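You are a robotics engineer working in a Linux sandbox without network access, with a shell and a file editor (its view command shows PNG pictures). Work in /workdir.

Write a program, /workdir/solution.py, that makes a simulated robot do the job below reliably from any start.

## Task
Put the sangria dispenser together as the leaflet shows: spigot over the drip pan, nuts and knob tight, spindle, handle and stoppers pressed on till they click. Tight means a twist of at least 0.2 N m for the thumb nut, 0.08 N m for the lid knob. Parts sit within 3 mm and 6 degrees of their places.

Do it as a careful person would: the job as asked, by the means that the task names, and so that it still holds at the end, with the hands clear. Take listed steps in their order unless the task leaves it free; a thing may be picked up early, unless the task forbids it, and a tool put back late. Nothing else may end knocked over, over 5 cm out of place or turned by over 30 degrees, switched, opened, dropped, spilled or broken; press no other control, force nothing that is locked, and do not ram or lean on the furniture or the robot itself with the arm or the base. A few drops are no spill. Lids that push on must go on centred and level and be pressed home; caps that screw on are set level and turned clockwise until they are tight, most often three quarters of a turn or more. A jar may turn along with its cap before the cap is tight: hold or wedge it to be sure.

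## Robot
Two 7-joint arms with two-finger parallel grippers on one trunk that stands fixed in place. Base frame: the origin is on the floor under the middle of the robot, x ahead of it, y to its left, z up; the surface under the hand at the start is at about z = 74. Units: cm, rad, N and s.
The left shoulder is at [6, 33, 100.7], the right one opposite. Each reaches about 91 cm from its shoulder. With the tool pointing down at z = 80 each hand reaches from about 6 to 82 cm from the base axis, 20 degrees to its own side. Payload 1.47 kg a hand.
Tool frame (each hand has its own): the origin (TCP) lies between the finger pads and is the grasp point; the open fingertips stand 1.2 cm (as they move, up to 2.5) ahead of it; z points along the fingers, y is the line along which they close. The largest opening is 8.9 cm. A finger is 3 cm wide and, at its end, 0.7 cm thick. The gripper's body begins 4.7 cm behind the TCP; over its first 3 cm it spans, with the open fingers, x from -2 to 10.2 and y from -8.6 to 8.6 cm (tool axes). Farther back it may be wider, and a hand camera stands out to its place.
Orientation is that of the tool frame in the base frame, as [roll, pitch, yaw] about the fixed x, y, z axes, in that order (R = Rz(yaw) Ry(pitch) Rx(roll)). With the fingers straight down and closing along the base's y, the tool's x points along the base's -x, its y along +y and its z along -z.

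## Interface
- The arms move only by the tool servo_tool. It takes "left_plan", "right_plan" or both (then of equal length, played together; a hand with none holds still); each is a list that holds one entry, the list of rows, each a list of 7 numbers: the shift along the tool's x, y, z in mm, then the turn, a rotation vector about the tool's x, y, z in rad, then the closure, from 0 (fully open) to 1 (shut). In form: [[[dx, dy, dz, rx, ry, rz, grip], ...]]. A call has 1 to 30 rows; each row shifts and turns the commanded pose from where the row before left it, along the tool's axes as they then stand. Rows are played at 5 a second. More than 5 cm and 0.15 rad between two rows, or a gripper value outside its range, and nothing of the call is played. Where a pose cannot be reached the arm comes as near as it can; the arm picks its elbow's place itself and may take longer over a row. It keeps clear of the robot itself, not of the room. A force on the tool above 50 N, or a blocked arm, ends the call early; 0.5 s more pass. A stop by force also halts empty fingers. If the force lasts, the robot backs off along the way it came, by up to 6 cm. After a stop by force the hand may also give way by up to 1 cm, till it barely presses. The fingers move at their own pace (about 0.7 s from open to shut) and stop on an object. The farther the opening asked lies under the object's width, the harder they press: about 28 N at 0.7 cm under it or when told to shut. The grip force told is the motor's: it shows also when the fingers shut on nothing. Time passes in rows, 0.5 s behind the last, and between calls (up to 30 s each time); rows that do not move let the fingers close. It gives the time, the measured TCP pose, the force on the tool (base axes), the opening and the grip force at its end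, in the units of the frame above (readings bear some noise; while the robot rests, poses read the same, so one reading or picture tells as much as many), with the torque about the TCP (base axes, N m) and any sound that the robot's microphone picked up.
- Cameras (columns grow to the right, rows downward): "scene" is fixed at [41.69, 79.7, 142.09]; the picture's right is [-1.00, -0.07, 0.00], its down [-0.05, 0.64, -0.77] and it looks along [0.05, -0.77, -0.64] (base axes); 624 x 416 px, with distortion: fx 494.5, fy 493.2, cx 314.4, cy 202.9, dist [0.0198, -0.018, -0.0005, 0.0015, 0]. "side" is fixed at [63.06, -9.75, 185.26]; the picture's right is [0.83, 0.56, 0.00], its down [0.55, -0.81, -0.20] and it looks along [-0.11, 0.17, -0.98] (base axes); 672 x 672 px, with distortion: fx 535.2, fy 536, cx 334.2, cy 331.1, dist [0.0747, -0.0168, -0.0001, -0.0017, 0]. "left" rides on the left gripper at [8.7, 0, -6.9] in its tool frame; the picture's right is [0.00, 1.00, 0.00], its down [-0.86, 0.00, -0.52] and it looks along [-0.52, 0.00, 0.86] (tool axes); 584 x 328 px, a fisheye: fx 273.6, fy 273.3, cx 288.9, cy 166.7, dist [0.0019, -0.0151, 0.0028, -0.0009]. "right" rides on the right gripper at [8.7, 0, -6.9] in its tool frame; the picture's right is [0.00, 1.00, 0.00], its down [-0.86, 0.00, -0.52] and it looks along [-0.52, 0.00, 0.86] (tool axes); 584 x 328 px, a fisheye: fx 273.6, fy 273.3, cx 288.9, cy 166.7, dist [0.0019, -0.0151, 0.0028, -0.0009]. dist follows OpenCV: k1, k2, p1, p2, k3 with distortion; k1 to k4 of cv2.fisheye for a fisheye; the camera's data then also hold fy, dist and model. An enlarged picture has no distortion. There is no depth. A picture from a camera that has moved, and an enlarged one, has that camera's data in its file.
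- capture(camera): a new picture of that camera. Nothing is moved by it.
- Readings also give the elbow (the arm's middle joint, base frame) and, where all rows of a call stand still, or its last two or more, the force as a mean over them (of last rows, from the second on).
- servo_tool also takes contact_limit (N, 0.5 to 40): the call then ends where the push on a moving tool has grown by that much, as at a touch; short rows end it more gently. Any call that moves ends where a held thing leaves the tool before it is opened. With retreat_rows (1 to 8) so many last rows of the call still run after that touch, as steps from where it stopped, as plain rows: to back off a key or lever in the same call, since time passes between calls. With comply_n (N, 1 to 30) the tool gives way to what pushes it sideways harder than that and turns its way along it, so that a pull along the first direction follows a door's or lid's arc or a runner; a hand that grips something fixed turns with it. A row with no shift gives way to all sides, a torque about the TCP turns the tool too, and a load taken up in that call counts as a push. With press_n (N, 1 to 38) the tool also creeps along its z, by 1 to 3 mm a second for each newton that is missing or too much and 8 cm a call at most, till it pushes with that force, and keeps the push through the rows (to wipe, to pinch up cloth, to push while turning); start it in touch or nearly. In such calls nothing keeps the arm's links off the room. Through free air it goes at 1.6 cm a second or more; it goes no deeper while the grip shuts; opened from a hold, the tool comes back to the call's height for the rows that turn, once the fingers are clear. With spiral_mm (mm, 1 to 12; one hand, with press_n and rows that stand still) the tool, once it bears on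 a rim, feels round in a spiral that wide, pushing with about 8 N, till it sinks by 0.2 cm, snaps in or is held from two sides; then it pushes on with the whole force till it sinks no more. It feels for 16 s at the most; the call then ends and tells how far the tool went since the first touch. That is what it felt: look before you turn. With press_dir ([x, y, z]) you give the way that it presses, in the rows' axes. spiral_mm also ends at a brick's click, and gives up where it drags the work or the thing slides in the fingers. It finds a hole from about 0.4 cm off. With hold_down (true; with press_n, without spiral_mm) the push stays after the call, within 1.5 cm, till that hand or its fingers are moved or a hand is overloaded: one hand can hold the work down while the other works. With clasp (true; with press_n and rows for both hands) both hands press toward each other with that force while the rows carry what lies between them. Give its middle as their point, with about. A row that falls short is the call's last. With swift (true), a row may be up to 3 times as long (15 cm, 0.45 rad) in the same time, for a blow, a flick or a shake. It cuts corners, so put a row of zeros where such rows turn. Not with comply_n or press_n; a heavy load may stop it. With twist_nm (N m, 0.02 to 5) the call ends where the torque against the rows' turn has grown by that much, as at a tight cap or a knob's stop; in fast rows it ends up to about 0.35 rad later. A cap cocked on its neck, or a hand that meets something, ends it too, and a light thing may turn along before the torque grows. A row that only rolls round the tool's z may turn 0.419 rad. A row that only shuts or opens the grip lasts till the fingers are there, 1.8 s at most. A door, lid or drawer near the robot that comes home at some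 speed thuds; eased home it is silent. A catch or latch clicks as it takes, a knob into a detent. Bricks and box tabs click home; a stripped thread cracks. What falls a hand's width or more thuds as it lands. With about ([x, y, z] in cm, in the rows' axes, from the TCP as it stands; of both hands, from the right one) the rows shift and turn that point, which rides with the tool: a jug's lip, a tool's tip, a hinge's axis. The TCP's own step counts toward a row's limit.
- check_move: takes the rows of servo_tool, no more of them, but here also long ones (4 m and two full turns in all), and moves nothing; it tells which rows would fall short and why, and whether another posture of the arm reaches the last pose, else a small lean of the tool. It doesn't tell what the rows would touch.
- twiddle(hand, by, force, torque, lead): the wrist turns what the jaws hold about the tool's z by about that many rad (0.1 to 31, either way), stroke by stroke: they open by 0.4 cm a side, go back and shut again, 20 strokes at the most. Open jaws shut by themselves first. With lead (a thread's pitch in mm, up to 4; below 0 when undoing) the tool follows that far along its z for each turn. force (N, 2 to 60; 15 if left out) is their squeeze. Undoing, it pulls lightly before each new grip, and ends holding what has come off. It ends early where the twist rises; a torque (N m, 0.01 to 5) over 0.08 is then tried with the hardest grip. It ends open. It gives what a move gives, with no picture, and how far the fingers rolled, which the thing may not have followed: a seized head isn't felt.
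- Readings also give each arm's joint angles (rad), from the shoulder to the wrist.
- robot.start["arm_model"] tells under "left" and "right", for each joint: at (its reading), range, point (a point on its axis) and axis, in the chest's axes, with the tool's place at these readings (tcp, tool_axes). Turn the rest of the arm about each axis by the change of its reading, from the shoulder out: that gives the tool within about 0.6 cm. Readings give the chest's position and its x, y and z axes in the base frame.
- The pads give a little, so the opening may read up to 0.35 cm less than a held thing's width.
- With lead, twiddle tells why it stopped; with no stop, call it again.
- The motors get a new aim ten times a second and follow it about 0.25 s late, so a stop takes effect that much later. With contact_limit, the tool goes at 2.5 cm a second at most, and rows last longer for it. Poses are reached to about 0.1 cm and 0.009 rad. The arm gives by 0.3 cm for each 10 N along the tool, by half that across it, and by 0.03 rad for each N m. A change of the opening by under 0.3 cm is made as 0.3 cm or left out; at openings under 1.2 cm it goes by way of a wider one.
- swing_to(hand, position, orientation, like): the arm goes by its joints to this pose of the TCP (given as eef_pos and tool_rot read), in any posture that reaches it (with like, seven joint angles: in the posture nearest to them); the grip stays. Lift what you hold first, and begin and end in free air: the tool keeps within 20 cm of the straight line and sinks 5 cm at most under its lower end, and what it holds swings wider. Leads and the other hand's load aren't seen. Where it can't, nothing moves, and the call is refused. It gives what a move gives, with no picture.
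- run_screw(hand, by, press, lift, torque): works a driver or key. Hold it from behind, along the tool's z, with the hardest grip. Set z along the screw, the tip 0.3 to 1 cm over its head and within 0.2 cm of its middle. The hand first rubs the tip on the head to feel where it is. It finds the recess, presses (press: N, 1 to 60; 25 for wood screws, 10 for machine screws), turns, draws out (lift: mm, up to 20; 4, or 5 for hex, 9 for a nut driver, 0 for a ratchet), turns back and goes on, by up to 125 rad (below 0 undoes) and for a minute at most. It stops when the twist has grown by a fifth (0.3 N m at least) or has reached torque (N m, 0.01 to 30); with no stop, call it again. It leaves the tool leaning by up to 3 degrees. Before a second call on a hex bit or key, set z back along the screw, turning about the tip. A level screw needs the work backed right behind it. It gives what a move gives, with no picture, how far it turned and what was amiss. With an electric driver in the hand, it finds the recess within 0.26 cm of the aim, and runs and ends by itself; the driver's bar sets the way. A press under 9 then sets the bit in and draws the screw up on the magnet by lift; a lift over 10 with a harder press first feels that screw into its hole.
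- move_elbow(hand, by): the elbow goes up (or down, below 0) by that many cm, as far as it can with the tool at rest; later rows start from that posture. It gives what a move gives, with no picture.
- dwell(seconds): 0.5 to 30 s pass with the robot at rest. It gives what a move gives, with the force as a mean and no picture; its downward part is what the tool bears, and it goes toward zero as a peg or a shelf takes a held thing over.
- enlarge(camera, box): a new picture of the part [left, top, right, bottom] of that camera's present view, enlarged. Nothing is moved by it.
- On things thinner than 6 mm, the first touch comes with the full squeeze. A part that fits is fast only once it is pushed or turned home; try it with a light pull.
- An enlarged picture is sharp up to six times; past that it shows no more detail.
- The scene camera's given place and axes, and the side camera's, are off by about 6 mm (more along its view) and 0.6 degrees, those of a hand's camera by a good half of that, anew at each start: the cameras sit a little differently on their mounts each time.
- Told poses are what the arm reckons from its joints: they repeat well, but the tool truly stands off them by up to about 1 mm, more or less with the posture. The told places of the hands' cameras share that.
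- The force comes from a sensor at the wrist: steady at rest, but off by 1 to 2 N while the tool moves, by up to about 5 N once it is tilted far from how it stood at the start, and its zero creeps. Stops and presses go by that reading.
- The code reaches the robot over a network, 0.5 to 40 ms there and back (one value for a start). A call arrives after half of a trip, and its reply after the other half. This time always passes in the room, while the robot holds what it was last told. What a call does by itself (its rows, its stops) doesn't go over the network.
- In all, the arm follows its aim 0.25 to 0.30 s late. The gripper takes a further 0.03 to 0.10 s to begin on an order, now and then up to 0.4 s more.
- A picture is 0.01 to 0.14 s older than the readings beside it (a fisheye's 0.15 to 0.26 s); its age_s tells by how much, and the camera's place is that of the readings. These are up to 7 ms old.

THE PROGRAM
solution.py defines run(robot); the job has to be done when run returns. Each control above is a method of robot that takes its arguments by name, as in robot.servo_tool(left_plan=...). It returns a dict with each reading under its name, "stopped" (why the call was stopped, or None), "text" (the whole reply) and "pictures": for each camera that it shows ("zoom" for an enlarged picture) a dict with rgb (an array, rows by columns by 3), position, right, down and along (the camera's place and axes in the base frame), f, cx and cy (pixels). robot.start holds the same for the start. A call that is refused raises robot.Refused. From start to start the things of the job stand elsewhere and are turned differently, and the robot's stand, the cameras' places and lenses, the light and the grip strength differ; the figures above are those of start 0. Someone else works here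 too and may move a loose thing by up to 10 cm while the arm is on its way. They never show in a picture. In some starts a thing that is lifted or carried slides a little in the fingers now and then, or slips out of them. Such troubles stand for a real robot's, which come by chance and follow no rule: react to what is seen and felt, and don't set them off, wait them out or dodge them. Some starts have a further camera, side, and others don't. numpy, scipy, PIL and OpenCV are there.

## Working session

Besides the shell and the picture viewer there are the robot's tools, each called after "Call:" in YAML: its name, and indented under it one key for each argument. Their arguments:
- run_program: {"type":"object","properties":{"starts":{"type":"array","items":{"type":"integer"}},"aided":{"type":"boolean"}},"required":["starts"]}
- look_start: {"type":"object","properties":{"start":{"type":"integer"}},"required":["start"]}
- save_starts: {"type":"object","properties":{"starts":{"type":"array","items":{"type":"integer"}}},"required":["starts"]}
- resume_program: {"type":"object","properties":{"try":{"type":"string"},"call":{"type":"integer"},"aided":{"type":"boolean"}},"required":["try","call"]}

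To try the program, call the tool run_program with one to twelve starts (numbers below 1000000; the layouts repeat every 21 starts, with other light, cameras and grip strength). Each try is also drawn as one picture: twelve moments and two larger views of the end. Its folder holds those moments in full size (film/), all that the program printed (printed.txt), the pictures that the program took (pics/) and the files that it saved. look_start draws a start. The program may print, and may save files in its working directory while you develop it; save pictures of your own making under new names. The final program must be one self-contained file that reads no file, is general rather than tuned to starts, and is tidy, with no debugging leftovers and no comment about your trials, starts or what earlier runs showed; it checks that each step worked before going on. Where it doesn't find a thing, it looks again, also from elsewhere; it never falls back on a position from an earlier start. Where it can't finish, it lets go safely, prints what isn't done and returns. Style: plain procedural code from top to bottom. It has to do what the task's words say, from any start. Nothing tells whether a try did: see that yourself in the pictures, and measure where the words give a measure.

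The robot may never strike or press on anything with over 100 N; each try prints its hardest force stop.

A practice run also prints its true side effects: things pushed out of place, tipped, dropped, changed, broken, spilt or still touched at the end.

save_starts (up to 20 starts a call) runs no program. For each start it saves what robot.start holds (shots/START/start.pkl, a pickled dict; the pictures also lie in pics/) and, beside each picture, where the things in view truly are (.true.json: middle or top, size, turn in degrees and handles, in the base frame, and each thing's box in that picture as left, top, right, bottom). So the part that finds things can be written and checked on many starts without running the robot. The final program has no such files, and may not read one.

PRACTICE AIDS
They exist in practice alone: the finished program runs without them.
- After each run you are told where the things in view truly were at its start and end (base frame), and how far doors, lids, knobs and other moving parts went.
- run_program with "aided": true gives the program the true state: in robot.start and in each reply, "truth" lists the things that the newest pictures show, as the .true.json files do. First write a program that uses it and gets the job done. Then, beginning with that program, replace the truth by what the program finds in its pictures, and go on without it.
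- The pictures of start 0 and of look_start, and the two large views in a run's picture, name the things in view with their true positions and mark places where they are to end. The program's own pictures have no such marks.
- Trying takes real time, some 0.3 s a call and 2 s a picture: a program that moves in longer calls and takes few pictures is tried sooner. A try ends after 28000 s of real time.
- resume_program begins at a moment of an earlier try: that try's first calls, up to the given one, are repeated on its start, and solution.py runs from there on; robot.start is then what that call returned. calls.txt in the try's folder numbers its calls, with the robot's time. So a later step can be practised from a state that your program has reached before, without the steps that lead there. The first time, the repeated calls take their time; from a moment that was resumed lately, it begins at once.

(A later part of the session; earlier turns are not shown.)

Call:
run_program:
  starts: [103,104,105,106,107,108,109,110,111,112,113,114]

```text
start 103: the program ran to its end; ended at 1815 s after 1146 calls; force stops 0; side effects: none; picture: runs/037_start103/film.png
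truly, at the start (base frame, cm): dispenser base middle [57.8, 0.8, 81.1], turned -90.0 degrees; wooden leg middle [43.4, 33.6, 78.7], turned 100.0 degrees; wooden leg middle [52.3, 39.5, 78.7], turned -16.0 degrees; wooden leg middle [37.7, 40.3, 78.7], turned -84.0 degrees; wooden leg middle [64.5, 36.8, 78.7], turned 28.0 degrees; wooden shelf middle [48.1, 19.3, 74.7], turned -91.0 degrees; drip pan middle [40.9, -15.6, 74.8], turned -152.0 degrees; drip grate middle [52.1, -19.8, 74.8], turned -101.0 degrees; dispenser jar middle [71.1, 25.2, 82.0], turned -89.0 degrees; ice tube middle [61.8, -22.0, 80.1], turned -171.0 degrees; fruit basket middle [77.3, -28.3, 80.1], turned -106.0 degrees; wooden lid middle [80.4, -15.1, 75.5], turned 87.0 degrees; thumb nut middle [60.7, -36.2, 74.7], turned -105.0 degrees; thumb nut middle [38.6, -29.4, 74.7], turned 34.0 degrees; thumb nut middle [39.1, 0.1, 74.7], turned 173.0 degrees; thumb nut middle [45.7, -34.5, 74.7], turned -112.0 degrees
truly, at the end (base frame, cm): dispenser base middle [55.0, 0.6, 81.1], turned -89.0 degrees; wooden leg middle [52.2, -6.1, 80.5], turned 56.0 degrees; wooden leg middle [65.3, 7.3, 80.5], turned -61.0 degrees; wooden leg middle [52.1, 7.1, 80.5], turned -125.0 degrees; wooden leg middle [65.5, -5.9, 80.5], turned -2.0 degrees; wooden shelf middle [58.8, 0.6, 86.0], turned -88.0 degrees; drip pan middle [46.9, 0.4, 76.1], turned 91.0 degrees; drip grate middle [46.8, 0.5, 76.5], turned -89.0 degrees; dispenser jar middle [56.0, 0.6, 93.9], turned -90.0 degrees; ice tube middle [58.9, 3.3, 93.3], turned 156.0 degrees; fruit basket middle [58.9, -2.2, 93.3], turned -14.0 degrees; wooden lid middle [58.9, 0.6, 102.6], turned 90.0 degrees; thumb nut middle [65.4, -5.9, 87.4], turned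 -96.0 degrees; thumb nut middle [65.3, 7.3, 87.4], turned 42.0 degrees; thumb nut middle [52.1, 7.1, 87.4], turned -57.0 degrees; thumb nut middle [52.2, -6.1, 87.4], turned -116.0 degrees
Trying again: the fingers missed the shelf.
Trying again: the shelf slipped out of the fingers.
Trying again: the nut slipped out of the fingers.
Trying again: the ice tube slipped out of the fingers.
The dispenser is assembled.

start 104: the program ran to its end; ended at 1523 s after 950 calls; force stops 0; side effects: none; picture: runs/037_start104/film.png
truly, at the start (base frame, cm): dispenser base middle [50.7, -7.6, 81.1], turned -89.0 degrees; wooden leg middle [57.0, 27.0, 78.7], turned -130.0 degrees; wooden leg middle [33.7, 28.6, 78.7], turned -65.0 degrees; wooden leg middle [66.2, 27.7, 78.7], turned 112.0 degrees; wooden leg middle [71.7, 28.0, 78.7], turned 20.0 degrees; wooden shelf middle [42.9, 11.4, 74.7], turned -90.0 degrees; drip pan middle [42.0, -25.9, 74.8], turned -94.0 degrees; drip grate middle [50.3, -34.5, 74.8], turned -89.0 degrees; dispenser jar middle [65.3, 15.0, 82.0], turned -94.0 degrees; ice tube middle [65.3, -28.2, 80.1], turned -92.0 degrees; fruit basket middle [63.5, -42.3, 80.1], turned 9.0 degrees; wooden lid middle [78.0, -23.3, 75.5], turned -156.0 degrees; thumb nut middle [60.0, -34.8, 74.7], turned 110.0 degrees; thumb nut middle [33.5, -48.0, 74.7], turned -48.0 degrees; thumb nut middle [58.1, -29.5, 74.7], turned 79.0 degrees; thumb nut middle [38.2, -36.9, 74.7], turned 137.0 degrees
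truly, at the end (base frame, cm): dispenser base middle [50.7, -7.7, 81.1], turned -90.0 degrees; wooden leg middle [61.0, -1.2, 80.5], turned -157.0 degrees; wooden leg middle [61.1, -14.2, 80.5], turned -111.0 degrees; wooden leg middle [47.9, -1.1, 80.5], turned 11.0 degrees; wooden leg middle [47.8, -14.3, 80.5], turned -61.0 degrees; wooden shelf middle [54.4, -7.7, 86.0], turned 180.0 degrees; drip pan middle [42.6, -7.7, 76.1], turned 90.0 degrees; drip grate middle [42.5, -7.7, 76.5], turned 90.0 degrees; dispenser jar middle [51.6, -7.8, 93.9], turned -90.0 degrees; ice tube middle [54.5, -5.1, 93.3], turned -1.0 degrees; fruit basket middle [54.5, -10.5, 93.3], turned 115.0 degrees; wooden lid middle [54.5, -7.8, 102.6], turned -144.0 degrees; thumb nut middle [47.9, -14.3, 87.4], turned -140.0 degrees; thumb nut middle [61.1, -14.3, 87.4], turned -26.0 degrees; thumb nut middle [47.8, -1.1, 87.4], turned 86.0 degrees; thumb nut middle [61.0, -1.1, 87.4], turned -172.0 degrees
Trying again: the fingers missed the nut.
The dispenser is assembled.

start 105: the program ran to its end; ended at 1608 s after 1012 calls; force stops 0; side effects: none; picture: runs/037_start105/film.png
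truly, at the start (base frame, cm): dispenser base middle [52.7, 0.8, 81.1], turned -90.0 degrees; wooden leg middle [40.8, 40.4, 78.7], turned 0.0 degrees; wooden leg middle [58.3, 35.0, 78.7], turned -16.0 degrees; wooden leg middle [52.0, 38.6, 78.7], turned 151.0 degrees; wooden leg middle [40.7, 34.6, 78.7], turned 6.0 degrees; wooden shelf middle [43.6, 19.5, 74.7], turned -89.0 degrees; drip pan middle [34.5, -13.6, 74.8], turned -87.0 degrees; drip grate middle [51.8, -26.2, 74.8], turned 89.0 degrees; dispenser jar middle [66.3, 20.7, 82.0], turned 176.0 degrees; ice tube middle [68.8, -27.2, 80.1], turned 48.0 degrees; fruit basket middle [57.8, -39.0, 80.1], turned 8.0 degrees; wooden lid middle [77.0, -13.5, 75.5], turned -74.0 degrees; thumb nut middle [63.2, -15.3, 74.7], turned 114.0 degrees; thumb nut middle [33.2, -37.3, 74.7], turned -61.0 degrees; thumb nut middle [43.2, -29.0, 74.7], turned 165.0 degrees; thumb nut middle [59.0, -29.6, 74.7], turned 29.0 degrees
truly, at the end (base frame, cm): dispenser base middle [52.7, 0.8, 81.1], turned -90.0 degrees; wooden leg middle [49.9, -5.8, 80.5], turned -120.0 degrees; wooden leg middle [63.1, -5.9, 80.5], turned -47.0 degrees; wooden leg middle [63.1, 7.3, 80.5], turned 77.0 degrees; wooden leg middle [49.9, 7.3, 80.5], turned -24.0 degrees; wooden shelf middle [56.4, 0.7, 86.0], turned -90.0 degrees; drip pan middle [44.6, 0.7, 76.1], turned 90.0 degrees; drip grate middle [44.6, 0.7, 76.5], turned -90.0 degrees; dispenser jar middle [53.7, 0.8, 93.9], turned -90.0 degrees; ice tube middle [56.5, 3.5, 93.3], turned 138.0 degrees; fruit basket middle [56.5, -1.9, 93.3], turned 97.0 degrees; wooden lid middle [56.5, 0.8, 102.6], turned -65.0 degrees; thumb nut middle [49.9, -5.8, 87.4], turned 110.0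 degrees; thumb nut middle [49.9, 7.4, 87.4], turned -25.0 degrees; thumb nut middle [63.1, -5.9, 87.4], turned 172.0 degrees; thumb nut middle [63.1, 7.3, 87.4], turned 97.0 degrees
Trying again: the fingers missed the nut.
The dispenser is assembled.

start 106: the program ran to its end; ended at 1643 s after 1037 calls; force stops 0; side effects: none; picture: runs/037_start106/film.png
truly, at the start (base frame, cm): dispenser base middle [58.7, 5.6, 81.1], turned -87.0 degrees; wooden leg middle [47.6, 44.6, 78.7], turned -100.0 degrees; wooden leg middle [36.8, 15.1, 78.7], turned 110.0 degrees; wooden leg middle [64.0, 43.1, 78.7], turned 117.0 degrees; wooden leg middle [75.1, 43.3, 78.7], turned -45.0 degrees; wooden shelf middle [48.9, 30.7, 74.7], turned -7.0 degrees; drip pan middle [44.5, -11.9, 74.8], turned -98.0 degrees; drip grate middle [55.5, -11.4, 74.8], turned -150.0 degrees; dispenser jar middle [71.2, 29.6, 82.0], turned -90.0 degrees; ice tube middle [50.1, -26.5, 80.1], turned 154.0 degrees; fruit basket middle [82.7, -24.8, 80.1], turned 28.0 degrees; wooden lid middle [89.2, -10.6, 75.5], turned 101.0 degrees; thumb nut middle [42.5, 4.8, 74.7], turned -99.0 degrees; thumb nut middle [38.8, -30.2, 74.7], turned 58.0 degrees; thumb nut middle [70.8, -18.8, 74.7], turned -63.0 degrees; thumb nut middle [73.1, -13.1, 74.7], turned 89.0 degrees
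truly, at the end (base frame, cm): dispenser base middle [52.3, 5.8, 81.1], turned -87.0 degrees; wooden leg middle [49.9, -0.9, 80.5], turned -157.0 degrees; wooden leg middle [63.0, -0.2, 80.5], turned 85.0 degrees; wooden leg middle [62.3, 12.9, 80.5], turned 75.0 degrees; wooden leg middle [49.1, 12.2, 80.5], turned -118.0 degrees; wooden shelf middle [56.2, 5.9, 86.0], turned 3.0 degrees; drip pan middle [44.3, 5.3, 76.1], turned 93.0 degrees; drip grate middle [44.2, 5.2, 76.5], turned -87.0 degrees; dispenser jar middle [53.4, 5.9, 93.9], turned -87.0 degrees; ice tube middle [56.1, 8.8, 93.3], turned 127.0 degrees; fruit basket middle [56.5, 3.2, 93.3], turned 2.0 degrees; wooden lid middle [56.1, 6.1, 102.6], turned 137.0 degrees; thumb nut middle [63.0, -0.3, 87.4], turned -77.0 degrees; thumb nut middle [62.3, 12.9, 87.4], turned 68.0 degrees; thumb nut middle [49.8, -1.0, 87.4], turned -98.0 degrees; thumb nut middle [49.1, 12.2, 87.4], turned 99.0 degrees
The dispenser is assembled.

start 107: the program ran to its end; ended at 1616 s after 1055 calls; force stops 0; side effects: none; picture: runs/037_start107/film.png
truly, at the start (base frame, cm): dispenser base middle [62.8, -4.2, 81.1], turned -90.0 degrees; wooden leg middle [55.3, 34.3, 78.7], turned -43.0 degrees; wooden leg middle [72.4, 32.4, 78.7], turned 68.0 degrees; wooden leg middle [42.5, 27.5, 78.7], turned 90.0 degrees; wooden leg middle [55.6, 28.3, 78.7], turned 99.0 degrees; wooden shelf middle [53.5, 15.6, 74.7], turned -89.0 degrees; drip pan middle [45.7, -16.6, 74.8], turned 88.0 degrees; drip grate middle [80.2, 0.7, 74.8], turned 77.0 degrees; dispenser jar middle [75.6, 20.2, 82.0], turned -71.0 degrees; ice tube middle [55.4, -18.7, 80.1], turned 160.0 degrees; fruit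 basket middle [54.4, -34.7, 80.1], turned 67.0 degrees; wooden lid middle [89.8, -27.4, 75.5], turned 12.0 degrees; thumb nut middle [45.0, -25.4, 74.7], turned -104.0 degrees; thumb nut middle [65.2, -22.4, 74.7], turned -144.0 degrees; thumb nut middle [75.8, -19.6, 74.7], turned -162.0 degrees; thumb nut middle [44.0, -35.0, 74.7], turned 112.0 degrees
truly, at the end (base frame, cm): dispenser base middle [53.8, -4.5, 81.1], turned -91.0 degrees; wooden leg middle [51.0, -11.1, 80.5], turned -89.0 degrees; wooden leg middle [64.2, -11.3, 80.5], turned 59.0 degrees; wooden leg middle [64.2, 2.0, 80.5], turned 75.0 degrees; wooden leg middle [51.1, 2.1, 80.5], turned 129.0 degrees; wooden shelf middle [57.6, -4.6, 86.0], turned -90.0 degrees; drip pan middle [45.8, -4.5, 76.1], turned 89.0 degrees; drip grate middle [45.7, -4.5, 76.5], turned 89.0 degrees; dispenser jar middle [54.8, -4.7, 93.9], turned -90.0 degrees; ice tube middle [57.7, -1.8, 93.3], turned -55.0 degrees; fruit basket middle [57.7, -7.4, 93.3], turned 157.0 degrees; wooden lid middle [57.7, -4.7, 102.6], turned -10.0 degrees; thumb nut middle [64.3, 2.0, 87.4], turned -53.0 degrees; thumb nut middle [51.1, 2.1, 87.4], turned -40.0 degrees; thumb nut middle [50.9, -11.1, 87.4], turned -174.0 degrees; thumb nut middle [64.1, -11.2, 87.4], turned 144.0 degrees
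The dispenser is assembled.

start 108: the program ran to its end; ended at 2229 s after 1413 calls; force stops 0; side effects: none; picture: runs/037_start108/film.png
truly, at the start (base frame, cm): dispenser base middle [48.4, 5.6, 81.1], turned 92.0 degrees; wooden leg middle [31.6, 25.2, 78.7], turned 50.0 degrees; wooden leg middle [72.7, 42.8, 78.7], turned 79.0 degrees; wooden leg middle [42.7, 41.4, 78.7], turned 138.0 degrees; wooden leg middle [60.4, 44.2, 78.7], turned -85.0 degrees; wooden shelf middle [43.5, 26.8, 74.7], turned -90.0 degrees; drip pan middle [34.9, -19.2, 74.8], turned -108.0 degrees; drip grate middle [45.3, -18.7, 74.8], turned 117.0 degrees; dispenser jar middle [63.2, 26.5, 82.0], turned 92.0 degrees; ice tube middle [72.2, -18.5, 80.1], turned -78.0 degrees; fruit basket middle [65.9, -24.9, 80.1], turned -177.0 degrees; wooden lid middle [73.2, -6.3, 75.5], turned -75.0 degrees; thumb nut middle [32.5, 5.8, 74.7], turned 109.0 degrees; thumb nut middle [36.5, -28.6, 74.7], turned 136.0 degrees; thumb nut middle [54.2, -21.0, 74.7], turned -117.0 degrees; thumb nut middle [43.0, -8.6, 74.7], turned -38.0 degrees
truly, at the end (base frame, cm): dispenser base middle [48.3, 5.5, 81.1], turned 91.0 degrees; wooden leg middle [38.1, -1.4, 80.5], turned 32.0 degrees; wooden leg middle [37.7, 11.9, 80.5], turned 6.0 degrees; wooden leg middle [51.0, 12.2, 80.5], turned 95.0 degrees; wooden leg middle [51.3, -1.0, 80.5], turned -143.0 degrees; wooden shelf middle [44.5, 5.4, 86.0], turned -178.0 degrees; drip pan middle [47.6, -12.0, 74.8], turned -45.0 degrees; drip grate middle [47.6, -12.0, 75.2], turned 135.0 degrees; dispenser jar middle [63.2, 26.5, 82.0], turned 92.0 degrees; ice tube middle [72.2, -18.5, 80.1], turned -78.0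 degrees; fruit basket middle [65.9, -24.9, 80.1], turned -177.0 degrees; wooden lid middle [73.2, -6.3, 75.5], turned -75.0 degrees; thumb nut middle [37.8, 11.9, 87.4], turned 87.0 degrees; thumb nut middle [51.3, -1.0, 87.4], turned 160.0 degrees; thumb nut middle [51.0, 12.2, 87.4], turned -24.0 degrees; thumb nut middle [38.1, -1.3, 87.4], turned -60.0 degrees
Trying again: the fingers missed the nut.
Trying again: the grate is not seen in its place.
Trying again: the grate is not where it was.
Trying again: the grate is not to be found.
Trying again: the grate is not to be found.
Trying again: the grate is not to be found.
Trying again: the grate is not to be found.
Trying again: the grate is not to be found.
Stopped: the grate is not to be found. Not done: grate, pan, jar, spindle, handle, ice tube, basket, blue stopper, red stopper, knob, lid.

start 109: the program ran to its end; ended at 1533 s after 971 calls; force stops 0; side effects: none; picture: runs/037_start109/film.png
truly, at the start (base frame, cm): dispenser base middle [53.0, -5.2, 81.1], turned -89.0 degrees; wooden leg middle [49.4, 31.9, 78.7], turned 166.0 degrees; wooden leg middle [41.0, 31.0, 78.7], turned -96.0 degrees; wooden leg middle [35.8, 33.8, 78.7], turned 162.0 degrees; wooden leg middle [61.7, 31.3, 78.7], turned 30.0 degrees; wooden shelf middle [46.5, 14.9, 74.7], turned -92.0 degrees; drip pan middle [62.3, -24.6, 74.8], turned -21.0 degrees; drip grate middle [35.2, -5.2, 74.8], turned -80.0 degrees; dispenser jar middle [68.6, 15.3, 82.0], turned -6.0 degrees; ice tube middle [78.1, -35.6, 80.1], turned 9.0 degrees; fruit basket middle [42.5, -37.9, 80.1], turned -38.0 degrees; wooden lid middle [77.8, -22.7, 75.5], turned -72.0 degrees; thumb nut middle [37.0, -24.5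, 74.7], turned -71.0 degrees; thumb nut middle [50.4, -23.9, 74.7], turned -91.0 degrees; thumb nut middle [42.7, -22.5, 74.7], turned 22.0 degrees; thumb nut middle [38.9, -30.5, 74.7], turned -147.0 degrees
truly, at the end (base frame, cm): dispenser base middle [53.0, -5.3, 81.1], turned -89.0 degrees; wooden leg middle [63.3, 1.5, 80.5], turned 136.0 degrees; wooden leg middle [50.3, -12.0, 80.5], turned -126.0 degrees; wooden leg middle [50.0, 1.3, 80.5], turned 132.0 degrees; wooden leg middle [63.4, -11.8, 80.5], turned -14.0 degrees; wooden shelf middle [56.7, -5.2, 86.0], turned -178.0 degrees; drip pan middle [45.0, -5.4, 76.1], turned 91.0 degrees; drip grate middle [45.0, -5.3, 76.5], turned -89.0 degrees; dispenser jar middle [53.8, -5.3, 93.9], turned -89.0 degrees; ice tube middle [56.6, -2.5, 93.3], turned -80.0 degrees; fruit basket middle [56.7, -8.0, 93.3], turned 68.0 degrees; wooden lid middle [56.6, -5.3, 102.6], turned -62.0 degrees; thumb nut middle [50.2, -11.9, 87.4], turned -33.0 degrees; thumb nut middle [63.4, -11.7, 87.4], turned -112.0 degrees; thumb nut middle [63.2, 1.5, 87.4], turned -28.0 degrees; thumb nut middle [50.0, 1.3, 87.4], turned 161.0 degrees
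Trying again: the pan is not seen in its place.
The dispenser is assembled.

start 110: the program ran to its end; ended at 1596 s after 1033 calls; force stops 0; side effects: none; picture: runs/037_start110/film.png
truly, at the start (base frame, cm): dispenser base middle [51.9, -12.8, 81.1], turned -85.0 degrees; wooden leg middle [33.9, -8.5, 78.7], turned -73.0 degrees; wooden leg middle [55.8, 24.5, 78.7], turned 81.0 degrees; wooden leg middle [61.6, 20.8, 78.7], turned 166.0 degrees; wooden leg middle [33.7, 25.0, 78.7], turned 105.0 degrees; wooden shelf middle [46.0, 12.2, 74.7], turned 176.0 degrees; drip pan middle [35.7, -35.6, 74.8], turned -166.0 degrees; drip grate middle [47.4, -30.8, 74.8], turned -88.0 degrees; dispenser jar middle [66.9, 5.7, 82.0], turned -91.0 degrees; ice tube middle [57.6, -44.7, 80.1], turned 162.0 degrees; fruit basket middle [57.7, -29.9, 80.1], turned -76.0 degrees; wooden lid middle [83.1, -32.1, 75.5], turned -94.0 degrees; thumb nut middle [72.5, -36.6, 74.7], turned 91.0 degrees; thumb nut middle [41.4, -46.6, 74.7], turned 84.0 degrees; thumb nut middle [38.1, -26.5, 74.7], turned -52.0 degrees; thumb nut middle [46.9, -44.4, 74.7], turned -84.0 degrees
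truly, at the end (base frame, cm): dispenser base middle [51.9, -12.8, 81.1], turned -85.0 degrees; wooden leg middle [61.6, -5.4, 80.5], turned -114.0 degrees; wooden leg middle [48.4, -6.5, 80.5], turned 55.0 degrees; wooden leg middle [49.6, -19.6, 80.5], turned 126.0 degrees; wooden leg middle [62.8, -18.5, 80.5], turned 66.0 degrees; wooden shelf middle [55.6, -12.5, 86.0], turned 96.0 degrees; drip pan middle [43.8, -13.6, 76.1], turned -85.0 degrees; drip grate middle [43.7, -13.6, 76.5], turned 95.0 degrees; dispenser jar middle [52.8, -12.8, 93.9], turned -85.0 degrees; ice tube middle [55.5, -9.8, 93.3], turned -88.0 degrees; fruit basket middle [55.9, -15.3, 93.3], turned 19.0 degrees; wooden lid middle [55.7, -12.6, 102.6], turned -176.0 degrees; thumb nut middle [62.8, -18.5, 87.4], turned 89.0 degrees; thumb nut middle [61.6, -5.4, 87.4], turned 97.0 degrees; thumb nut middle [48.4, -6.5, 87.4], turned -33.0 degrees; thumb nut middle [49.6, -19.7, 87.4], turned -40.0 degrees
Trying again: the nut slipped out of the fingers.
Trying again: the fingers missed the grate.
The dispenser is assembled.

start 111: the program ran to its end; ended at 1716 s after 1100 calls; force stops 0; side effects: none; picture: runs/037_start111/film.png
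truly, at the start (base frame, cm): dispenser base middle [55.9, 2.3, 81.1], turned -89.0 degrees; wooden leg middle [37.6, 9.2, 78.7], turned 88.0 degrees; wooden leg middle [53.5, 37.5, 78.7], turned -133.0 degrees; wooden leg middle [46.1, 35.5, 78.7], turned -137.0 degrees; wooden leg middle [72.7, 34.2, 78.7], turned 167.0 degrees; wooden shelf middle [45.5, 21.4, 74.7], turned -90.0 degrees; drip pan middle [40.9, -14.1, 74.8], turned -99.0 degrees; drip grate middle [50.0, -16.1, 74.8], turned -82.0 degrees; dispenser jar middle [68.8, 21.6, 82.0], turned 90.0 degrees; ice tube middle [55.9, -29.2, 80.1], turned -151.0 degrees; fruit basket middle [86.5, -26.0, 80.1], turned -158.0 degrees; wooden lid middle [77.7, -13.7, 75.5], turned -103.0 degrees; thumb nut middle [45.3, -26.8, 74.7], turned 102.0 degrees; thumb nut middle [44.9, -32.9, 74.7], turned 81.0 degrees; thumb nut middle [65.2, -23.0, 74.7], turned 92.0 degrees; thumb nut middle [56.4, -9.8, 74.7], turned 18.0 degrees
truly, at the end (base frame, cm): dispenser base middle [55.9, 2.2, 81.1], turned -89.0 degrees; wooden leg middle [66.3, -4.3, 80.5], turned 59.0 degrees; wooden leg middle [66.2, 9.0, 80.5], turned -162.0 degrees; wooden leg middle [53.2, -4.4, 80.5], turned 179.0 degrees; wooden leg middle [53.0, 8.8, 80.5], turned 124.0 degrees; wooden shelf middle [59.6, 2.3, 86.0], turned -88.0 degrees; drip pan middle [47.7, 2.0, 76.1], turned 91.0 degrees; drip grate middle [47.8, 2.1, 76.5], turned 91.0 degrees; dispenser jar middle [56.8, 2.2, 93.9], turned -90.0 degrees; ice tube middle [59.6, 4.9, 93.3], turned -166.0 degrees; fruit basket middle [59.7, -0.6, 93.3], turned 23.0 degrees; wooden lid middle [59.7, 2.1, 102.6], turned -93.0 degrees; thumb nut middle [66.1, 9.0, 87.4], turned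 111.0 degrees; thumb nut middle [53.1, -4.4, 87.4], turned 120.0 degrees; thumb nut middle [66.3, -4.2, 87.4], turned 85.0 degrees; thumb nut middle [52.9, 8.8, 87.4], turned -131.0 degrees
Trying again: the fingers missed the handle.
Trying again: the handle slipped out of the fingers.
The dispenser is assembled.

start 112: the program ran to its end; ended at 1876 s after 1200 calls; force stops 0; side effects: none; picture: runs/037_start112/film.png
truly, at the start (base frame, cm): dispenser base middle [57.8, 0.8, 81.1], turned -90.0 degrees; wooden leg middle [71.7, 37.6, 78.7], turned 48.0 degrees; wooden leg middle [39.4, 34.7, 78.7], turned -126.0 degrees; wooden leg middle [45.4, 37.7, 78.7], turned -60.0 degrees; wooden leg middle [53.4, 35.9, 78.7], turned -167.0 degrees; wooden shelf middle [48.5, 21.8, 74.7], turned -90.0 degrees; drip pan middle [40.6, -16.2, 74.8], turned 54.0 degrees; drip grate middle [50.4, -20.5, 74.8], turned -97.0 degrees; dispenser jar middle [68.0, 24.7, 82.0], turned 91.0 degrees; ice tube middle [62.9, -32.9, 80.1], turned 173.0 degrees; fruit basket middle [64.7, -26.4, 80.1], turned 172.0 degrees; wooden lid middle [85.3, -18.4, 75.5], turned 121.0 degrees; thumb nut middle [40.3, 3.0, 74.7], turned -19.0 degrees; thumb nut middle [62.7, -19.1, 74.7], turned -124.0 degrees; thumb nut middle [54.8, -30.1, 74.7], turned 159.0 degrees; thumb nut middle [40.4, -7.0, 74.7], turned -58.0 degrees
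truly, at the end (base frame, cm): dispenser base middle [55.2, 0.5, 81.1], turned -90.0 degrees; wooden leg middle [65.6, -6.1, 80.5], turned 2.0 degrees; wooden leg middle [52.4, 7.1, 80.5], turned -156.0 degrees; wooden leg middle [52.4, -6.0, 80.5], turned -102.0 degrees; wooden leg middle [65.7, 7.1, 80.5], turned 164.0 degrees; wooden shelf middle [59.1, 0.4, 86.0], turned -90.0 degrees; drip pan middle [47.1, 0.6, 76.1], turned -90.0 degrees; drip grate middle [47.1, 0.7, 76.5], turned 89.0 degrees; dispenser jar middle [56.3, 0.5, 93.9], turned -90.0 degrees; ice tube middle [59.1, 3.3, 93.3], turned -156.0 degrees; fruit basket middle [59.2, -2.2, 93.3], turned -97.0 degrees; wooden lid middle [59.3, 0.5, 102.6], turned -139.0 degrees; thumb nut middle [52.4, -6.1, 87.4], turned -25.0 degrees; thumb nut middle [52.4, 7.1, 87.4], turned 109.0 degrees; thumb nut middle [65.6, 7.1, 87.4], turned -116.0 degrees; thumb nut middle [65.6, -6.1, 87.4], turned -66.0 degrees
Trying again: the fingers missed the grate.
Trying again: the fingers missed the pan.
The dispenser is assembled.

start 113: the program ran to its end; ended at 1466 s after 923 calls; force stops 0; side effects: none; picture: runs/037_start113/film.png
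truly, at the start (base frame, cm): dispenser base middle [54.6, -3.1, 81.1], turned -92.0 degrees; wooden leg middle [33.6, 30.1, 78.7], turned -91.0 degrees; wooden leg middle [53.5, 33.1, 78.7], turned -49.0 degrees; wooden leg middle [35.0, -1.5, 78.7], turned 12.0 degrees; wooden leg middle [72.8, 28.9, 78.7], turned -16.0 degrees; wooden shelf middle [44.9, 16.7, 74.7], turned -85.0 degrees; drip pan middle [37.7, -20.7, 74.8], turned 24.0 degrees; drip grate middle [51.6, -24.3, 74.8], turned -83.0 degrees; dispenser jar middle [66.9, 16.5, 82.0], turned -82.0 degrees; ice tube middle [66.6, -30.7, 80.1], turned 165.0 degrees; fruit basket middle [63.2, -19.8, 80.1], turned -120.0 degrees; wooden lid middle [82.8, -20.4, 75.5], turned 136.0 degrees; thumb nut middle [41.8, -33.9, 74.7], turned 144.0 degrees; thumb nut middle [30.9, -43.2, 74.7], turned 149.0 degrees; thumb nut middle [65.0, -42.5, 74.7], turned -114.0 degrees; thumb nut middle [35.5, -30.8, 74.7], turned 9.0 degrees
truly, at the end (base frame, cm): dispenser base middle [54.6, -3.1, 81.1], turned -91.0 degrees; wooden leg middle [51.9, 3.6, 80.5], turned -109.0 degrees; wooden leg middle [65.0, 3.2, 80.5], turned -81.0 degrees; wooden leg middle [64.8, -10.0, 80.5], turned -4.0 degrees; wooden leg middle [51.5, -9.6, 80.5], turned -180.0 degrees; wooden shelf middle [58.2, -3.3, 86.0], turned -91.0 degrees; drip pan middle [46.4, -2.8, 76.1], turned -91.0 degrees; drip grate middle [46.3, -2.8, 76.5], turned -91.0 degrees; dispenser jar middle [55.4, -3.2, 93.9], turned -90.0 degrees; ice tube middle [58.3, -0.5, 93.3], turned -105.0 degrees; fruit basket middle [58.3, -6.0, 93.3], turned -45.0 degrees; wooden lid middle [58.4, -3.3, 102.6], turned 53.0 degrees; thumb nut middle [51.9, 3.5, 87.4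], turned 166.0 degrees; thumb nut middle [51.5, -9.7, 87.4], turned -161.0 degrees; thumb nut middle [64.7, -10.0, 87.4], turned -79.0 degrees; thumb nut middle [65.1, 3.2, 87.4], turned 14.0 degrees
The dispenser is assembled.

start 114: the program ran to its end; ended at 1578 s after 1052 calls; force stops 0; side effects: none; picture: runs/037_start114/film.png
truly, at the start (base frame, cm): dispenser base middle [52.5, 4.6, 81.1], turned -89.0 degrees; wooden leg middle [35.8, 43.2, 78.7], turned -34.0 degrees; wooden leg middle [36.8, 38.0, 78.7], turned -76.0 degrees; wooden leg middle [31.9, 38.3, 78.7], turned 73.0 degrees; wooden leg middle [64.0, 37.4, 78.7], turned -126.0 degrees; wooden shelf middle [44.7, 26.0, 74.7], turned -90.0 degrees; drip pan middle [34.2, -13.2, 74.8], turned -86.0 degrees; drip grate middle [50.8, -12.2, 74.8], turned 51.0 degrees; dispenser jar middle [64.5, 24.4, 82.0], turned -89.0 degrees; ice tube middle [75.2, -23.4, 80.1], turned -93.0 degrees; fruit basket middle [74.6, -30.9, 80.1], turned 51.0 degrees; wooden lid middle [80.2, -10.6, 75.5], turned 21.0 degrees; thumb nut middle [35.2, 13.5, 74.7], turned 3.0 degrees; thumb nut middle [45.0, -21.4, 74.7], turned 91.0 degrees; thumb nut middle [42.6, -12.5, 74.7], turned 143.0 degrees; thumb nut middle [42.8, -27.8, 74.7], turned -94.0 degrees
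truly, at the end (base frame, cm): dispenser base middle [52.5, 4.6, 81.1], turned -89.0 degrees; wooden leg middle [62.8, 11.4, 80.5], turned -153.0 degrees; wooden leg middle [49.9, -2.1, 80.5], turned -120.0 degrees; wooden leg middle [49.6, 11.1, 80.5], turned 28.0 degrees; wooden leg middle [63.1, -1.7, 80.5], turned 145.0 degrees; wooden shelf middle [56.3, 4.7, 86.0], turned -88.0 degrees; drip pan middle [44.4, 4.5, 76.1], turned 91.0 degrees; drip grate middle [44.4, 4.5, 76.5], turned -89.0 degrees; dispenser jar middle [53.5, 4.6, 93.9], turned -89.0 degrees; ice tube middle [56.3, 7.4, 93.3], turned -48.0 degrees; fruit basket middle [56.4, 1.9, 93.3], turned 141.0 degrees; wooden lid middle [56.3, 4.6, 102.6], turned 145.0 degrees; thumb nut middle [63.0, -1.7, 87.4], turned -19.0 degrees; thumb nut middle [49.8, -2.0, 87.4], turned 84.0 degrees; thumb nut middle [62.7, 11.5, 87.4], turned 139.0 degrees; thumb nut middle [49.5, 11.1, 87.4], turned -86.0 degrees
The dispenser is assembled.
```

```bash
cd /workdir && ls runs/037_start108 runs/037_start108/film && ls runs/037_start108/pics | wc -l && ls runs/037_start108/pics | grep png | tail -60 | tr '\n' ' '; echo; ls runs/037_start114/pics | grep png | tail -12 | tr '\n' ' '
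```

```text
runs/037_start108:
calls.txt
film
film.png
pics
printed.txt
solution.py

runs/037_start108/film:
00_0s.png
01_59s.png
02_155s.png
03_252s.png
04_389s.png
05_535s.png
06_820s.png
07_1068s.png
08_1313s.png
09_1622s.png
10_1896s.png
11_2229s.png
696
823_zoom.png 826_zoom.png 830_zoom.png 833_zoom.png 836_zoom.png 839_zoom.png 840_zoom.png 843_zoom.png 844_zoom.png 847_zoom.png 848_zoom.png 851_zoom.png 852_zoom.png 856_zoom.png 859_zoom.png 862_zoom.png 866_zoom.png 869_zoom.png 872_zoom.png 876_zoom.png 879_zoom.png 882_zoom.png 885_zoom.png 888_zoom.png 892_zoom.png 896_zoom.png 899_zoom.png 903_zoom.png 906_zoom.png 909_zoom.png 912_zoom.png 915_zoom.png 918_zoom.png 924_zoom.png 928_zoom.png 931_zoom.png 935_zoom.png 939_zoom.png 942_zoom.png 945_zoom.png 948_zoom.png 951_zoom.png 954_zoom.png 957_zoom.png 960_zoom.png 963_zoom.png 966_zoom.png 969_zoom.png 972_zoom.png 976_zoom.png 977_zoom.png 980_zoom.png 981_zoom.png 984_zoom.png 985_zoom.png 988_zoom.png 989_zoom.png 993_zoom.png 996_zoom.png 999_zoom.png 
934_zoom.png 935_zoom.png 943_zoom.png 951_zoom.png 952_zoom.png 961_zoom.png 962_zoom.png 977_zoom.png 985_zoom.png 986_zoom.png 994_zoom.png 995_zoom.png 
```

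View /workdir/runs/037_start108/film.png

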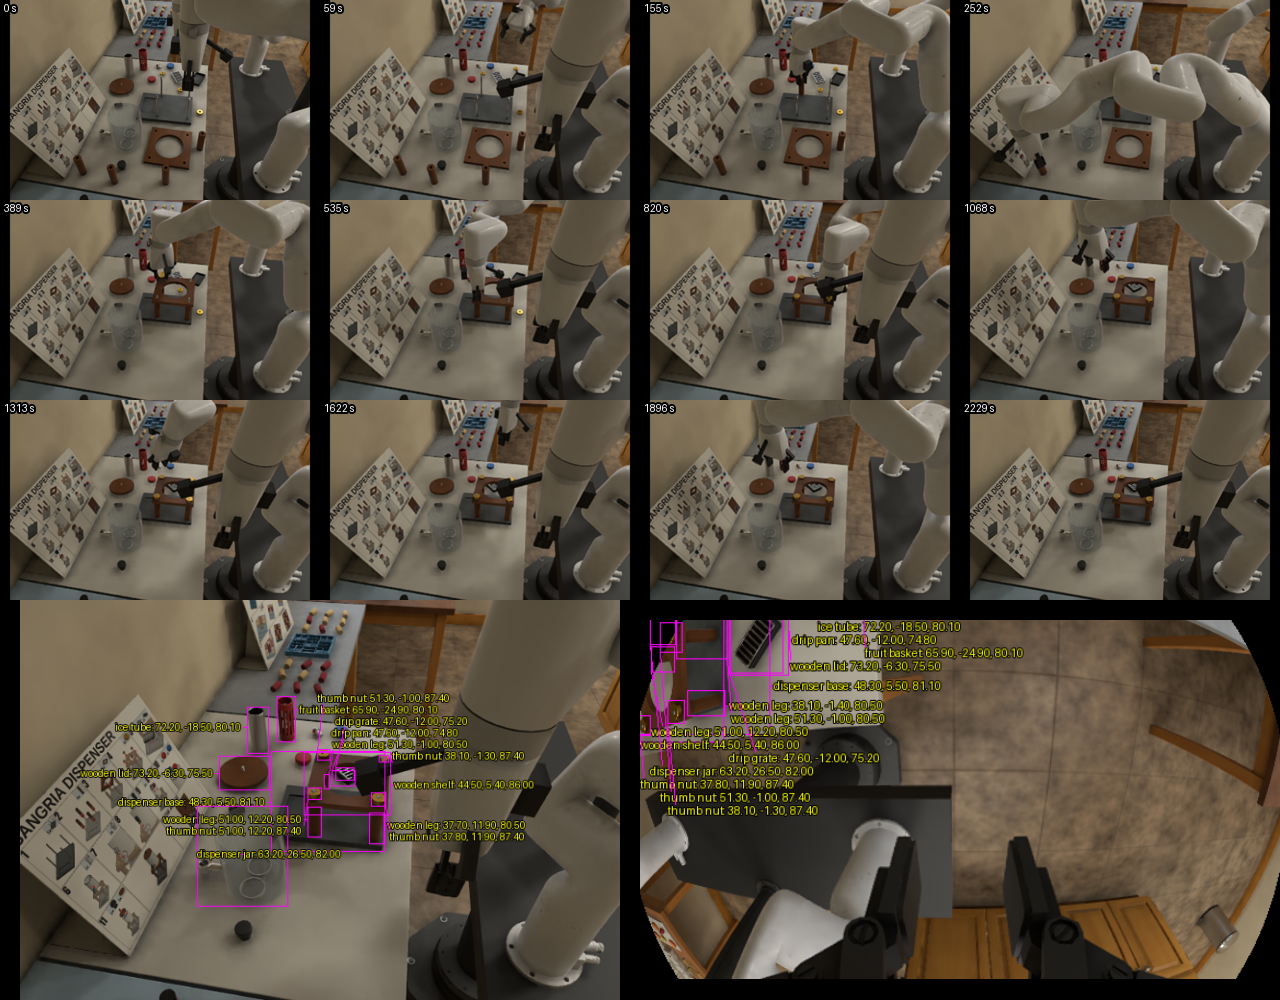

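```bash
cd /workdir && cat src/y_steps.py src/z_run.py
```

```text
# ---------------------------------------------------------------- the job

def leaflet_steps():
    """The places of all parts, in the leaflet's order."""
    base, jar, pan, lid = (named(kind)[0] for kind in ("base", "jar", "pan", "lid"))
    rods = sorted(((STAND_X + x, y) for x, y in CORNERS), key=lambda rod: -apply(base["pose"], [*rod, 0])[0])
    steps = [new_goal("base", None, base["pose"])]
    steps += [new_goal("leg", base, frame((*rod, 1.8)), entry=12.5, force=6) for rod in rods]
    steps += [new_goal("shelf", base, frame((STAND_X, 0, 11.3)), entry=3.0, force=6)]
    steps += [new_goal("nut", base, frame((*rod, 12.7)), entry=1.6, short=0.8, lean=0, twist=0.3, turns=36) for rod in rods]
    slant = frame((2.2, 0, 0), (0, 0.2, 0)) @ frame((-2.8, 0, 0))
    steps += [new_goal("grate", pan, frame((0, 0, 0.4)), entry=1.2, short=0.5, force=3),
              new_goal("pan", base, frame((8.05, 0, 1.3)), entry=0.5, force=4, slant=slant),
              new_goal("jar", base, frame((STAND_X, 0, 11.9)), entry=0.8, lift=3.5, force=6),
              new_goal("spindle", jar, frame((SPIGOT_X, 0, 2.8)), entry=1.8, short=0.8, force=3, click=30),
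              new_goal("handle", jar, frame((SPIGOT_X, 0, 5.43)), entry=1.0, short=0.3, force=3, click=30)]
    steps += [new_goal(kind, jar, frame((0, y, 1.3)), entry=0.75, lift=16.2, force=4)
              for kind, y in (("ice tube", -2.75), ("basket", 2.75))]
    steps += [new_goal(kind, named(tube)[0], frame((0, 0, 11.4)), entry=0.8, lift=4.8, short=0.2, click=38)
              for kind, tube in (("blue stopper", "ice tube"), ("red stopper", "basket"))]
    steps += [new_goal("knob", lid, frame((0, 0, 1.8)), entry=1.2, short=0.5, lean=0, force=13, twist=0.13, turns=16.5),
              new_goal("lid", jar, frame((0, 0, 15.2)), entry=0.8, force=15)]
    place_base(steps)
    return steps


def loose(kind):
    return [part for part in named(kind) if part["on"] is None]


def at_goal(part, goal):
    """Whether a part was last known to be at a goal, in its place or not."""
    return goal["on"] and part["kind"] == goal["kind"] and np.linalg.norm((part["pose"] - goal_pose(goal))[:2, 3]) < 1.5


def parts_for(goal):
    """The loose parts that can go to a goal: only the one that is there already, if there is one."""
    return [part for part in loose(goal["kind"]) if at_goal(part, goal)] or loose(goal["kind"])


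def best_plan(goal):
    """The best way to bring a loose part to a goal in one go, or None."""
    return cheapest(plan(part, goal) for part in parts_for(goal))


def access(goal):
    """The best way to put a part at a goal, wherever it lay; None if there is none."""
    part = parts_for(goal)[0]
    options = grasps(part)
    return cheapest(dict(cost=way["cost"] + one["cost"]) for hand in HANDS
                    for one, way in zip(options, placing(hand, part, options, goal)))


def loose_parts():
    return [part for part in known_parts() if part["on"] is None and part["kind"] in LOOSE]


def imagine_gone(parts, question):
    """The answer to a question, asked as if some parts were not on the table."""
    for part in parts:
        move_part(part, shifted(part["pose"], -50 * UP))
    answer = question()
    for part in parts:
        move_part(part, shifted(part["pose"], 50 * UP))
    return answer


def move_neighbour(points, then, keep=()):
    """A way to move aside one of the loose parts near some points that keep then from finding a plan, or None."""
    near = sorted(without(loose_parts(), keep), key=lambda part: cdist(part_points([part]), points).min())[:6]
    if not imagine_gone(near, then):
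        return None
    for part in sorted(near[::-1], key=lambda part: extent(part)[1] < 8):
        if imagine_gone(without(near, [part]), then):
            near = without(near, [part])
    for part in near:
        job = plan(part) and plan_move_aside(part, lambda: imagine_gone(without(near, [part]), then))
        if job:
            return job
    return None


def clear_away(part, then):
    """A way to move a part aside, or first one that keeps the hands from it; None if there is none."""
    if plan(part):
        return plan_move_aside(part, then) or plan_move_aside(part, lambda: plan(part))
    return move_neighbour([part["pose"][:3, 3]], lambda: plan(part), [part])


def next_job(goal):
    """The next thing to do for a goal: to put its part there, or first to move that or another part."""
    parts, host = loose(goal["kind"]), goal["on"]
    if any(map(tumbled, parts)):
        parts = [part for part in parts if tumbled(part)][:1]
        then, places = (lambda: plan(parts[0])), [parts[0]["pose"][:3, 3]]
    elif not access(goal):
        parts = [host] if host["on"] is None and host["kind"] in LOOSE else []
        then, places = (lambda: access(goal)), [goal_pose(goal)[:3, 3]]
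    else:
        job = best_plan(goal)
        if job:
            return job
        then, places = (lambda: best_plan(goal)), [part["pose"][:3, 3] for part in parts]
    for part in parts:
        job = plan(part) and plan_move_aside(part, then)
        if job:
            return job
    job = move_neighbour(places, then, [host, *loose(goal["kind"])]) or parts and clear_away(parts[0], then)
    if not job:
        for part in loose_parts():
            part["awkward"] = True
        raise Trouble(f"there is no way to bring the {goal['kind']} to its place")
    return job


def foresee(steps, kind, question):
    """The answer to a question about the next goal of a kind, asked as things will stand when its turn comes."""
    things = state["parts"] + steps
    saved = [dict(thing) for thing in things]
    for goal in steps:
        if goal["part"] is None and goal["kind"] == kind:
            break
        if goal["part"] is None:
            mount(loose(goal["kind"])[0], goal)
    answer = question(goal)
    for thing, was in zip(things, saved):
        thing.update(was)
    return answer


def cut_off(steps, part):
    """Whether the finished steps will keep the hands from a part, even with its neighbours out of the way."""
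    return not foresee(steps, part["kind"], lambda _: imagine_gone(without(loose_parts(), [part]), lambda: plan(part)))


def place_base(steps):
    """Sets where the base is to stand: so near that upright tools reach its rods, and the parts behind it."""
    base, goal = named("base")[0], steps[0]
    rods = apply(base["pose"], [(STAND_X + x, y, 0) for x, y in CORNERS])
    far = cdist(rods[:, :2], [state[hand]["points"][0][:2] for hand in HANDS]).min(1).max()
    most = min(part_points([base])[:, 0].min() - table_area()[0] - 1, 11)
    places = [shifted(base["pose"], [-by, 0, 0]) for by in (min(1.1 * (far - 65), most) * (far > 67), most)]
    stuck = [part for part in loose_parts() if part["pose"][0, 3] > base["pose"][0, 3] and not plan(part)]
    counts = []
    for goal["at"] in places:
        counts.append(sum(cut_off(steps, part) and not foresee(steps, "leg", lambda _: plan(part)) for part in stuck))
    goal["at"] = places[np.argmin(counts)]


def plan_slide(base, goal):
    """The best way to slide the base to a goal, or None."""
    options, shift, jobs = grasps(base), (goal["at"] - base["pose"])[:3, 3], []

    def ways_of(one):
        tool = base["pose"] @ one["pose"]
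        return np.array([[backed(tool, BACK), backed(tool, 4), *(shifted(tool, share * shift) for share in (0, 0.3, 0.7, 1)),
                          backed(shifted(tool, shift), BACK)]])

    for hand in HANDS:
        rated = rate_grasps(hand, options, ways_of, lambda one: one["spare"], obstacles(base), solids_of([base]))
        jobs += [dict(one, part=base, goal=goal, hand=hand, joints=joints, cost=cost + one["cost"])
                 for one, (cost, _, joints) in zip(options, rated)]
    return cheapest(jobs)


def first_job(steps):
    """The next thing to do before the stand is built: to bring the base nearer, and the parts that it would cut off."""
    base, goal = named("base")[0], steps[0]
    parts = loose_parts()

    def rescue(part):
        return clear_away(part, lambda: foresee(steps, part["kind"], lambda later: plan(part, later)))

    if np.linalg.norm((goal["at"] - base["pose"])[:2, 3]) > 1.5:
        state["reserved"] = [(pose, slab(0, 1.8, 13.3, 9.5, x=1.0)) for pose in (base["pose"], goal["at"])]
        ahead = [part for part in parts if distance(part_points([part]), state["reserved"][1:]).min() < 0
                 and distance(part_points([part]), solids_of([new_part("base", goal["at"])])).min() < 2.5]
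        job = rescue(ahead[0]) if ahead else plan_slide(base, goal) or move_neighbour(
            [apply(goal["at"], [12, 0, 0])], lambda: plan_slide(base, goal))
        if job:
            return job
    state["reserved"], goal["at"] = [], base["pose"]
    for part in [part for part in parts if not part["judged"]]:
        later = foresee(steps, part["kind"], lambda _: plan(part))
        now = later and later["cost"] > 1.6 and plan(part)
        job = (now and later["cost"] > now["cost"] + 0.7 or not later and cut_off(steps, part)) and rescue(part)
        part["judged"] = not job or job["part"] is part
        if job:
            return job
    return None


def carry_out(job):
    """Takes a part and puts it on another one or on the table. The base is slid; a part on its thread stays there."""
    hand, part, goal = job["hand"], job["part"], job["goal"]
    log("JOB", part["kind"], "->", goal["on"] and goal["on"]["kind"], job["hand"], "cost", job["cost"], "tilt", job.get("tilt"), "lean", np.arccos(min(1, -(part["pose"] @ job["pose"])[2, 2])), part["pose"][:3, 3], goal_pose(goal)[:3, 3])  # DEV
    if narrow(goal):
        study(hand, goal)
    grab(job)
    goal["heard"] = state["heard"]
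    if part["kind"] == "base":
        move(hand, shifted(tool_pose(hand), (goal["at"] - part["pose"])[:3, 3]), step=0.5, contact_limit=30)
        goal["at"] = level(shifted(part["pose"], (TABLE - part["pose"][2, 3]) * UP))
    elif not (at_goal(part, goal) and 0 < goal["turned"] < 2 * goal["turns"]):
        rise = max(4, goal["lift"] if at_goal(part, goal) else 0)
        if move(hand, shifted(tool_pose(hand), rise * UP), step=1, contact_limit=12):
            let_go(hand)
            raise Trouble(f"the {part['kind']} is stuck")
        put(job)
        goal["turned"] = 0.0
    if goal["twist"]:
        screw(hand, part, goal)
    let_go(hand)
    if not goal["on"]:
        move_part(part, goal["at"])
        if goal["short"]:
            confirm(part, goal["at"])
        else:
            refit_loose(part, look_at(hand, part))
    elif not goal["twist"]:
        inspect(part, goal, hand)
        if goal["part"] is None:
            raise Trouble(f"the {part['kind']} is not seen in its place")
        inspect_load(part)


def inspect_load(host):
    """Sees whether what lies loosely in a part is still in its place, and else takes up that step again."""
    for goal in state["steps"]:
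        if goal["on"] is host and goal["done"] and not goal["twist"] and not goal["click"]:
            inspect(goal["part"], goal)
            goal["done"] = goal["part"] is not None


def recover(goal):
    """Frees the hands after trouble, and finds the parts that are no longer where they were."""
    for hand in HANDS:
        if state[hand]["held"]:
            set_down(hand)
    for part in state["parts"]:
        if at_goal(part, goal) and part["on"] is None:
            if part["lost"]:
                inspect(part, goal)
            in_base = part["kind"] == "pan" or part["kind"] == "grate" and goal["on"]["on"]
            if in_base and not part["lost"] and part["on"] is None:
                rub_in(part, goal, 0.5 if part["kind"] == "pan" else 1.3)
                inspect(part, goal)
            if part["on"]:
                inspect_load(part)
        if part["lost"]:
            riders = [one for one in loose(goal["kind"]) if part is goal["on"] and at_goal(one, goal)]
            locate(part)
            for one in riders:
                move_part(one, goal_pose(goal))
                one["lost"] = True
            inspect_load(part)


def review_jar():
    """Takes up the jar's step again if the work on its spigot has turned it."""
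    jar, goal = named("jar")[0], next(goal for goal in state["steps"] if goal["kind"] == "jar")
    if goal["done"] and not named("ice tube")[0]["on"] and abs(yaw_of(inverse(goal_pose(goal)) @ jar["pose"])) > 0.07:
        log("jar turned", yaw_of(inverse(goal_pose(goal)) @ jar["pose"]))  # DEV
        dismount(jar)


def advance(goal):
    """Does the next thing that a step needs: presses its part home, brings that part, or makes way for it."""
    if goal["part"] is not None:
        if goal["click"]:
            press_home(goal)
        goal["done"] = True
        return
    job = next_job(goal) if goal["on"] else first_job(state["steps"])
    if job:
        carry_out(job)
    else:
        mount(named("base")[0], goal)


def next_step():
    return next((goal for goal in state["steps"] if not goal["done"]), None)


def assemble():
    """Takes the steps in their order. After trouble a step is tried again, a few times."""
    while goal := next_step():
        if not goal["tries"]:  # DEV
            dump(f"s{[one is goal for one in state['steps']].index(True)}")  # DEV
            log("STEP", [one is goal for one in state["steps"]].index(True), goal["kind"], "cpu", round(_time.process_time()), _time.strftime("%H:%M:%S"))  # DEV
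        goal["tries"] += 1
        try:
            recover(goal)
            review_jar()
            if next_step() is goal:
                advance(goal)
        except (Trouble, state["robot"].Refused) as trouble:
            log("TROUBLE", trouble)  # DEV
            dump(f"t{state['ncall']}")  # DEV
            goal["tries"] += 4
            if goal["tries"] > 40:
                raise
            print(f"Trying again: {trouble}.")
        if goal["tries"] > 45:
            raise Trouble(f"the {goal['kind']} cannot be brought to its place")


def clear_hand(hand):
    """Sets down what a hand still holds, and takes it away from the table."""
    try:
        if state[hand]["held"]:
            set_down(hand)
        park(hand)
    except (Trouble, state["robot"].Refused) as trouble:
        print(f"The {hand} hand could not go back as planned: {trouble}.")
        if state[hand]["held"]:
            move(hand, shifted(tool_pose(hand), (TABLE - 1 - lowest(carried(hand))) * UP), contact_limit=4)
        loosen(hand)
        move(hand, backed(tool_pose(hand), BACK), contact_limit=10)


def run(robot):
    state.update(robot=robot, read=dict(robot.start), heard=0, steps=[])
    read_arms(robot.start)
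    for hand, y in zip(HANDS, (48, -48)):
        state[hand]["home"] = solve(hand, shifted(pointing(0, 0.1), [30, y, 114]))[0][0]
    try:
        find_parts()
        state["steps"] = leaflet_steps()
        assemble()
        print("The dispenser is assembled.")
    except Exception as trouble:
        log(_tb.format_exc())  # DEV
        left = ", ".join(goal["kind"] for goal in state["steps"] if not goal["done"])
        print(f"Stopped: {trouble}. Not done: {left or 'all steps'}.")
    for hand in sorted(HANDS, key=lambda hand: not state[hand]["held"]):
        clear_hand(hand)
    dump("end")  # DEV
```

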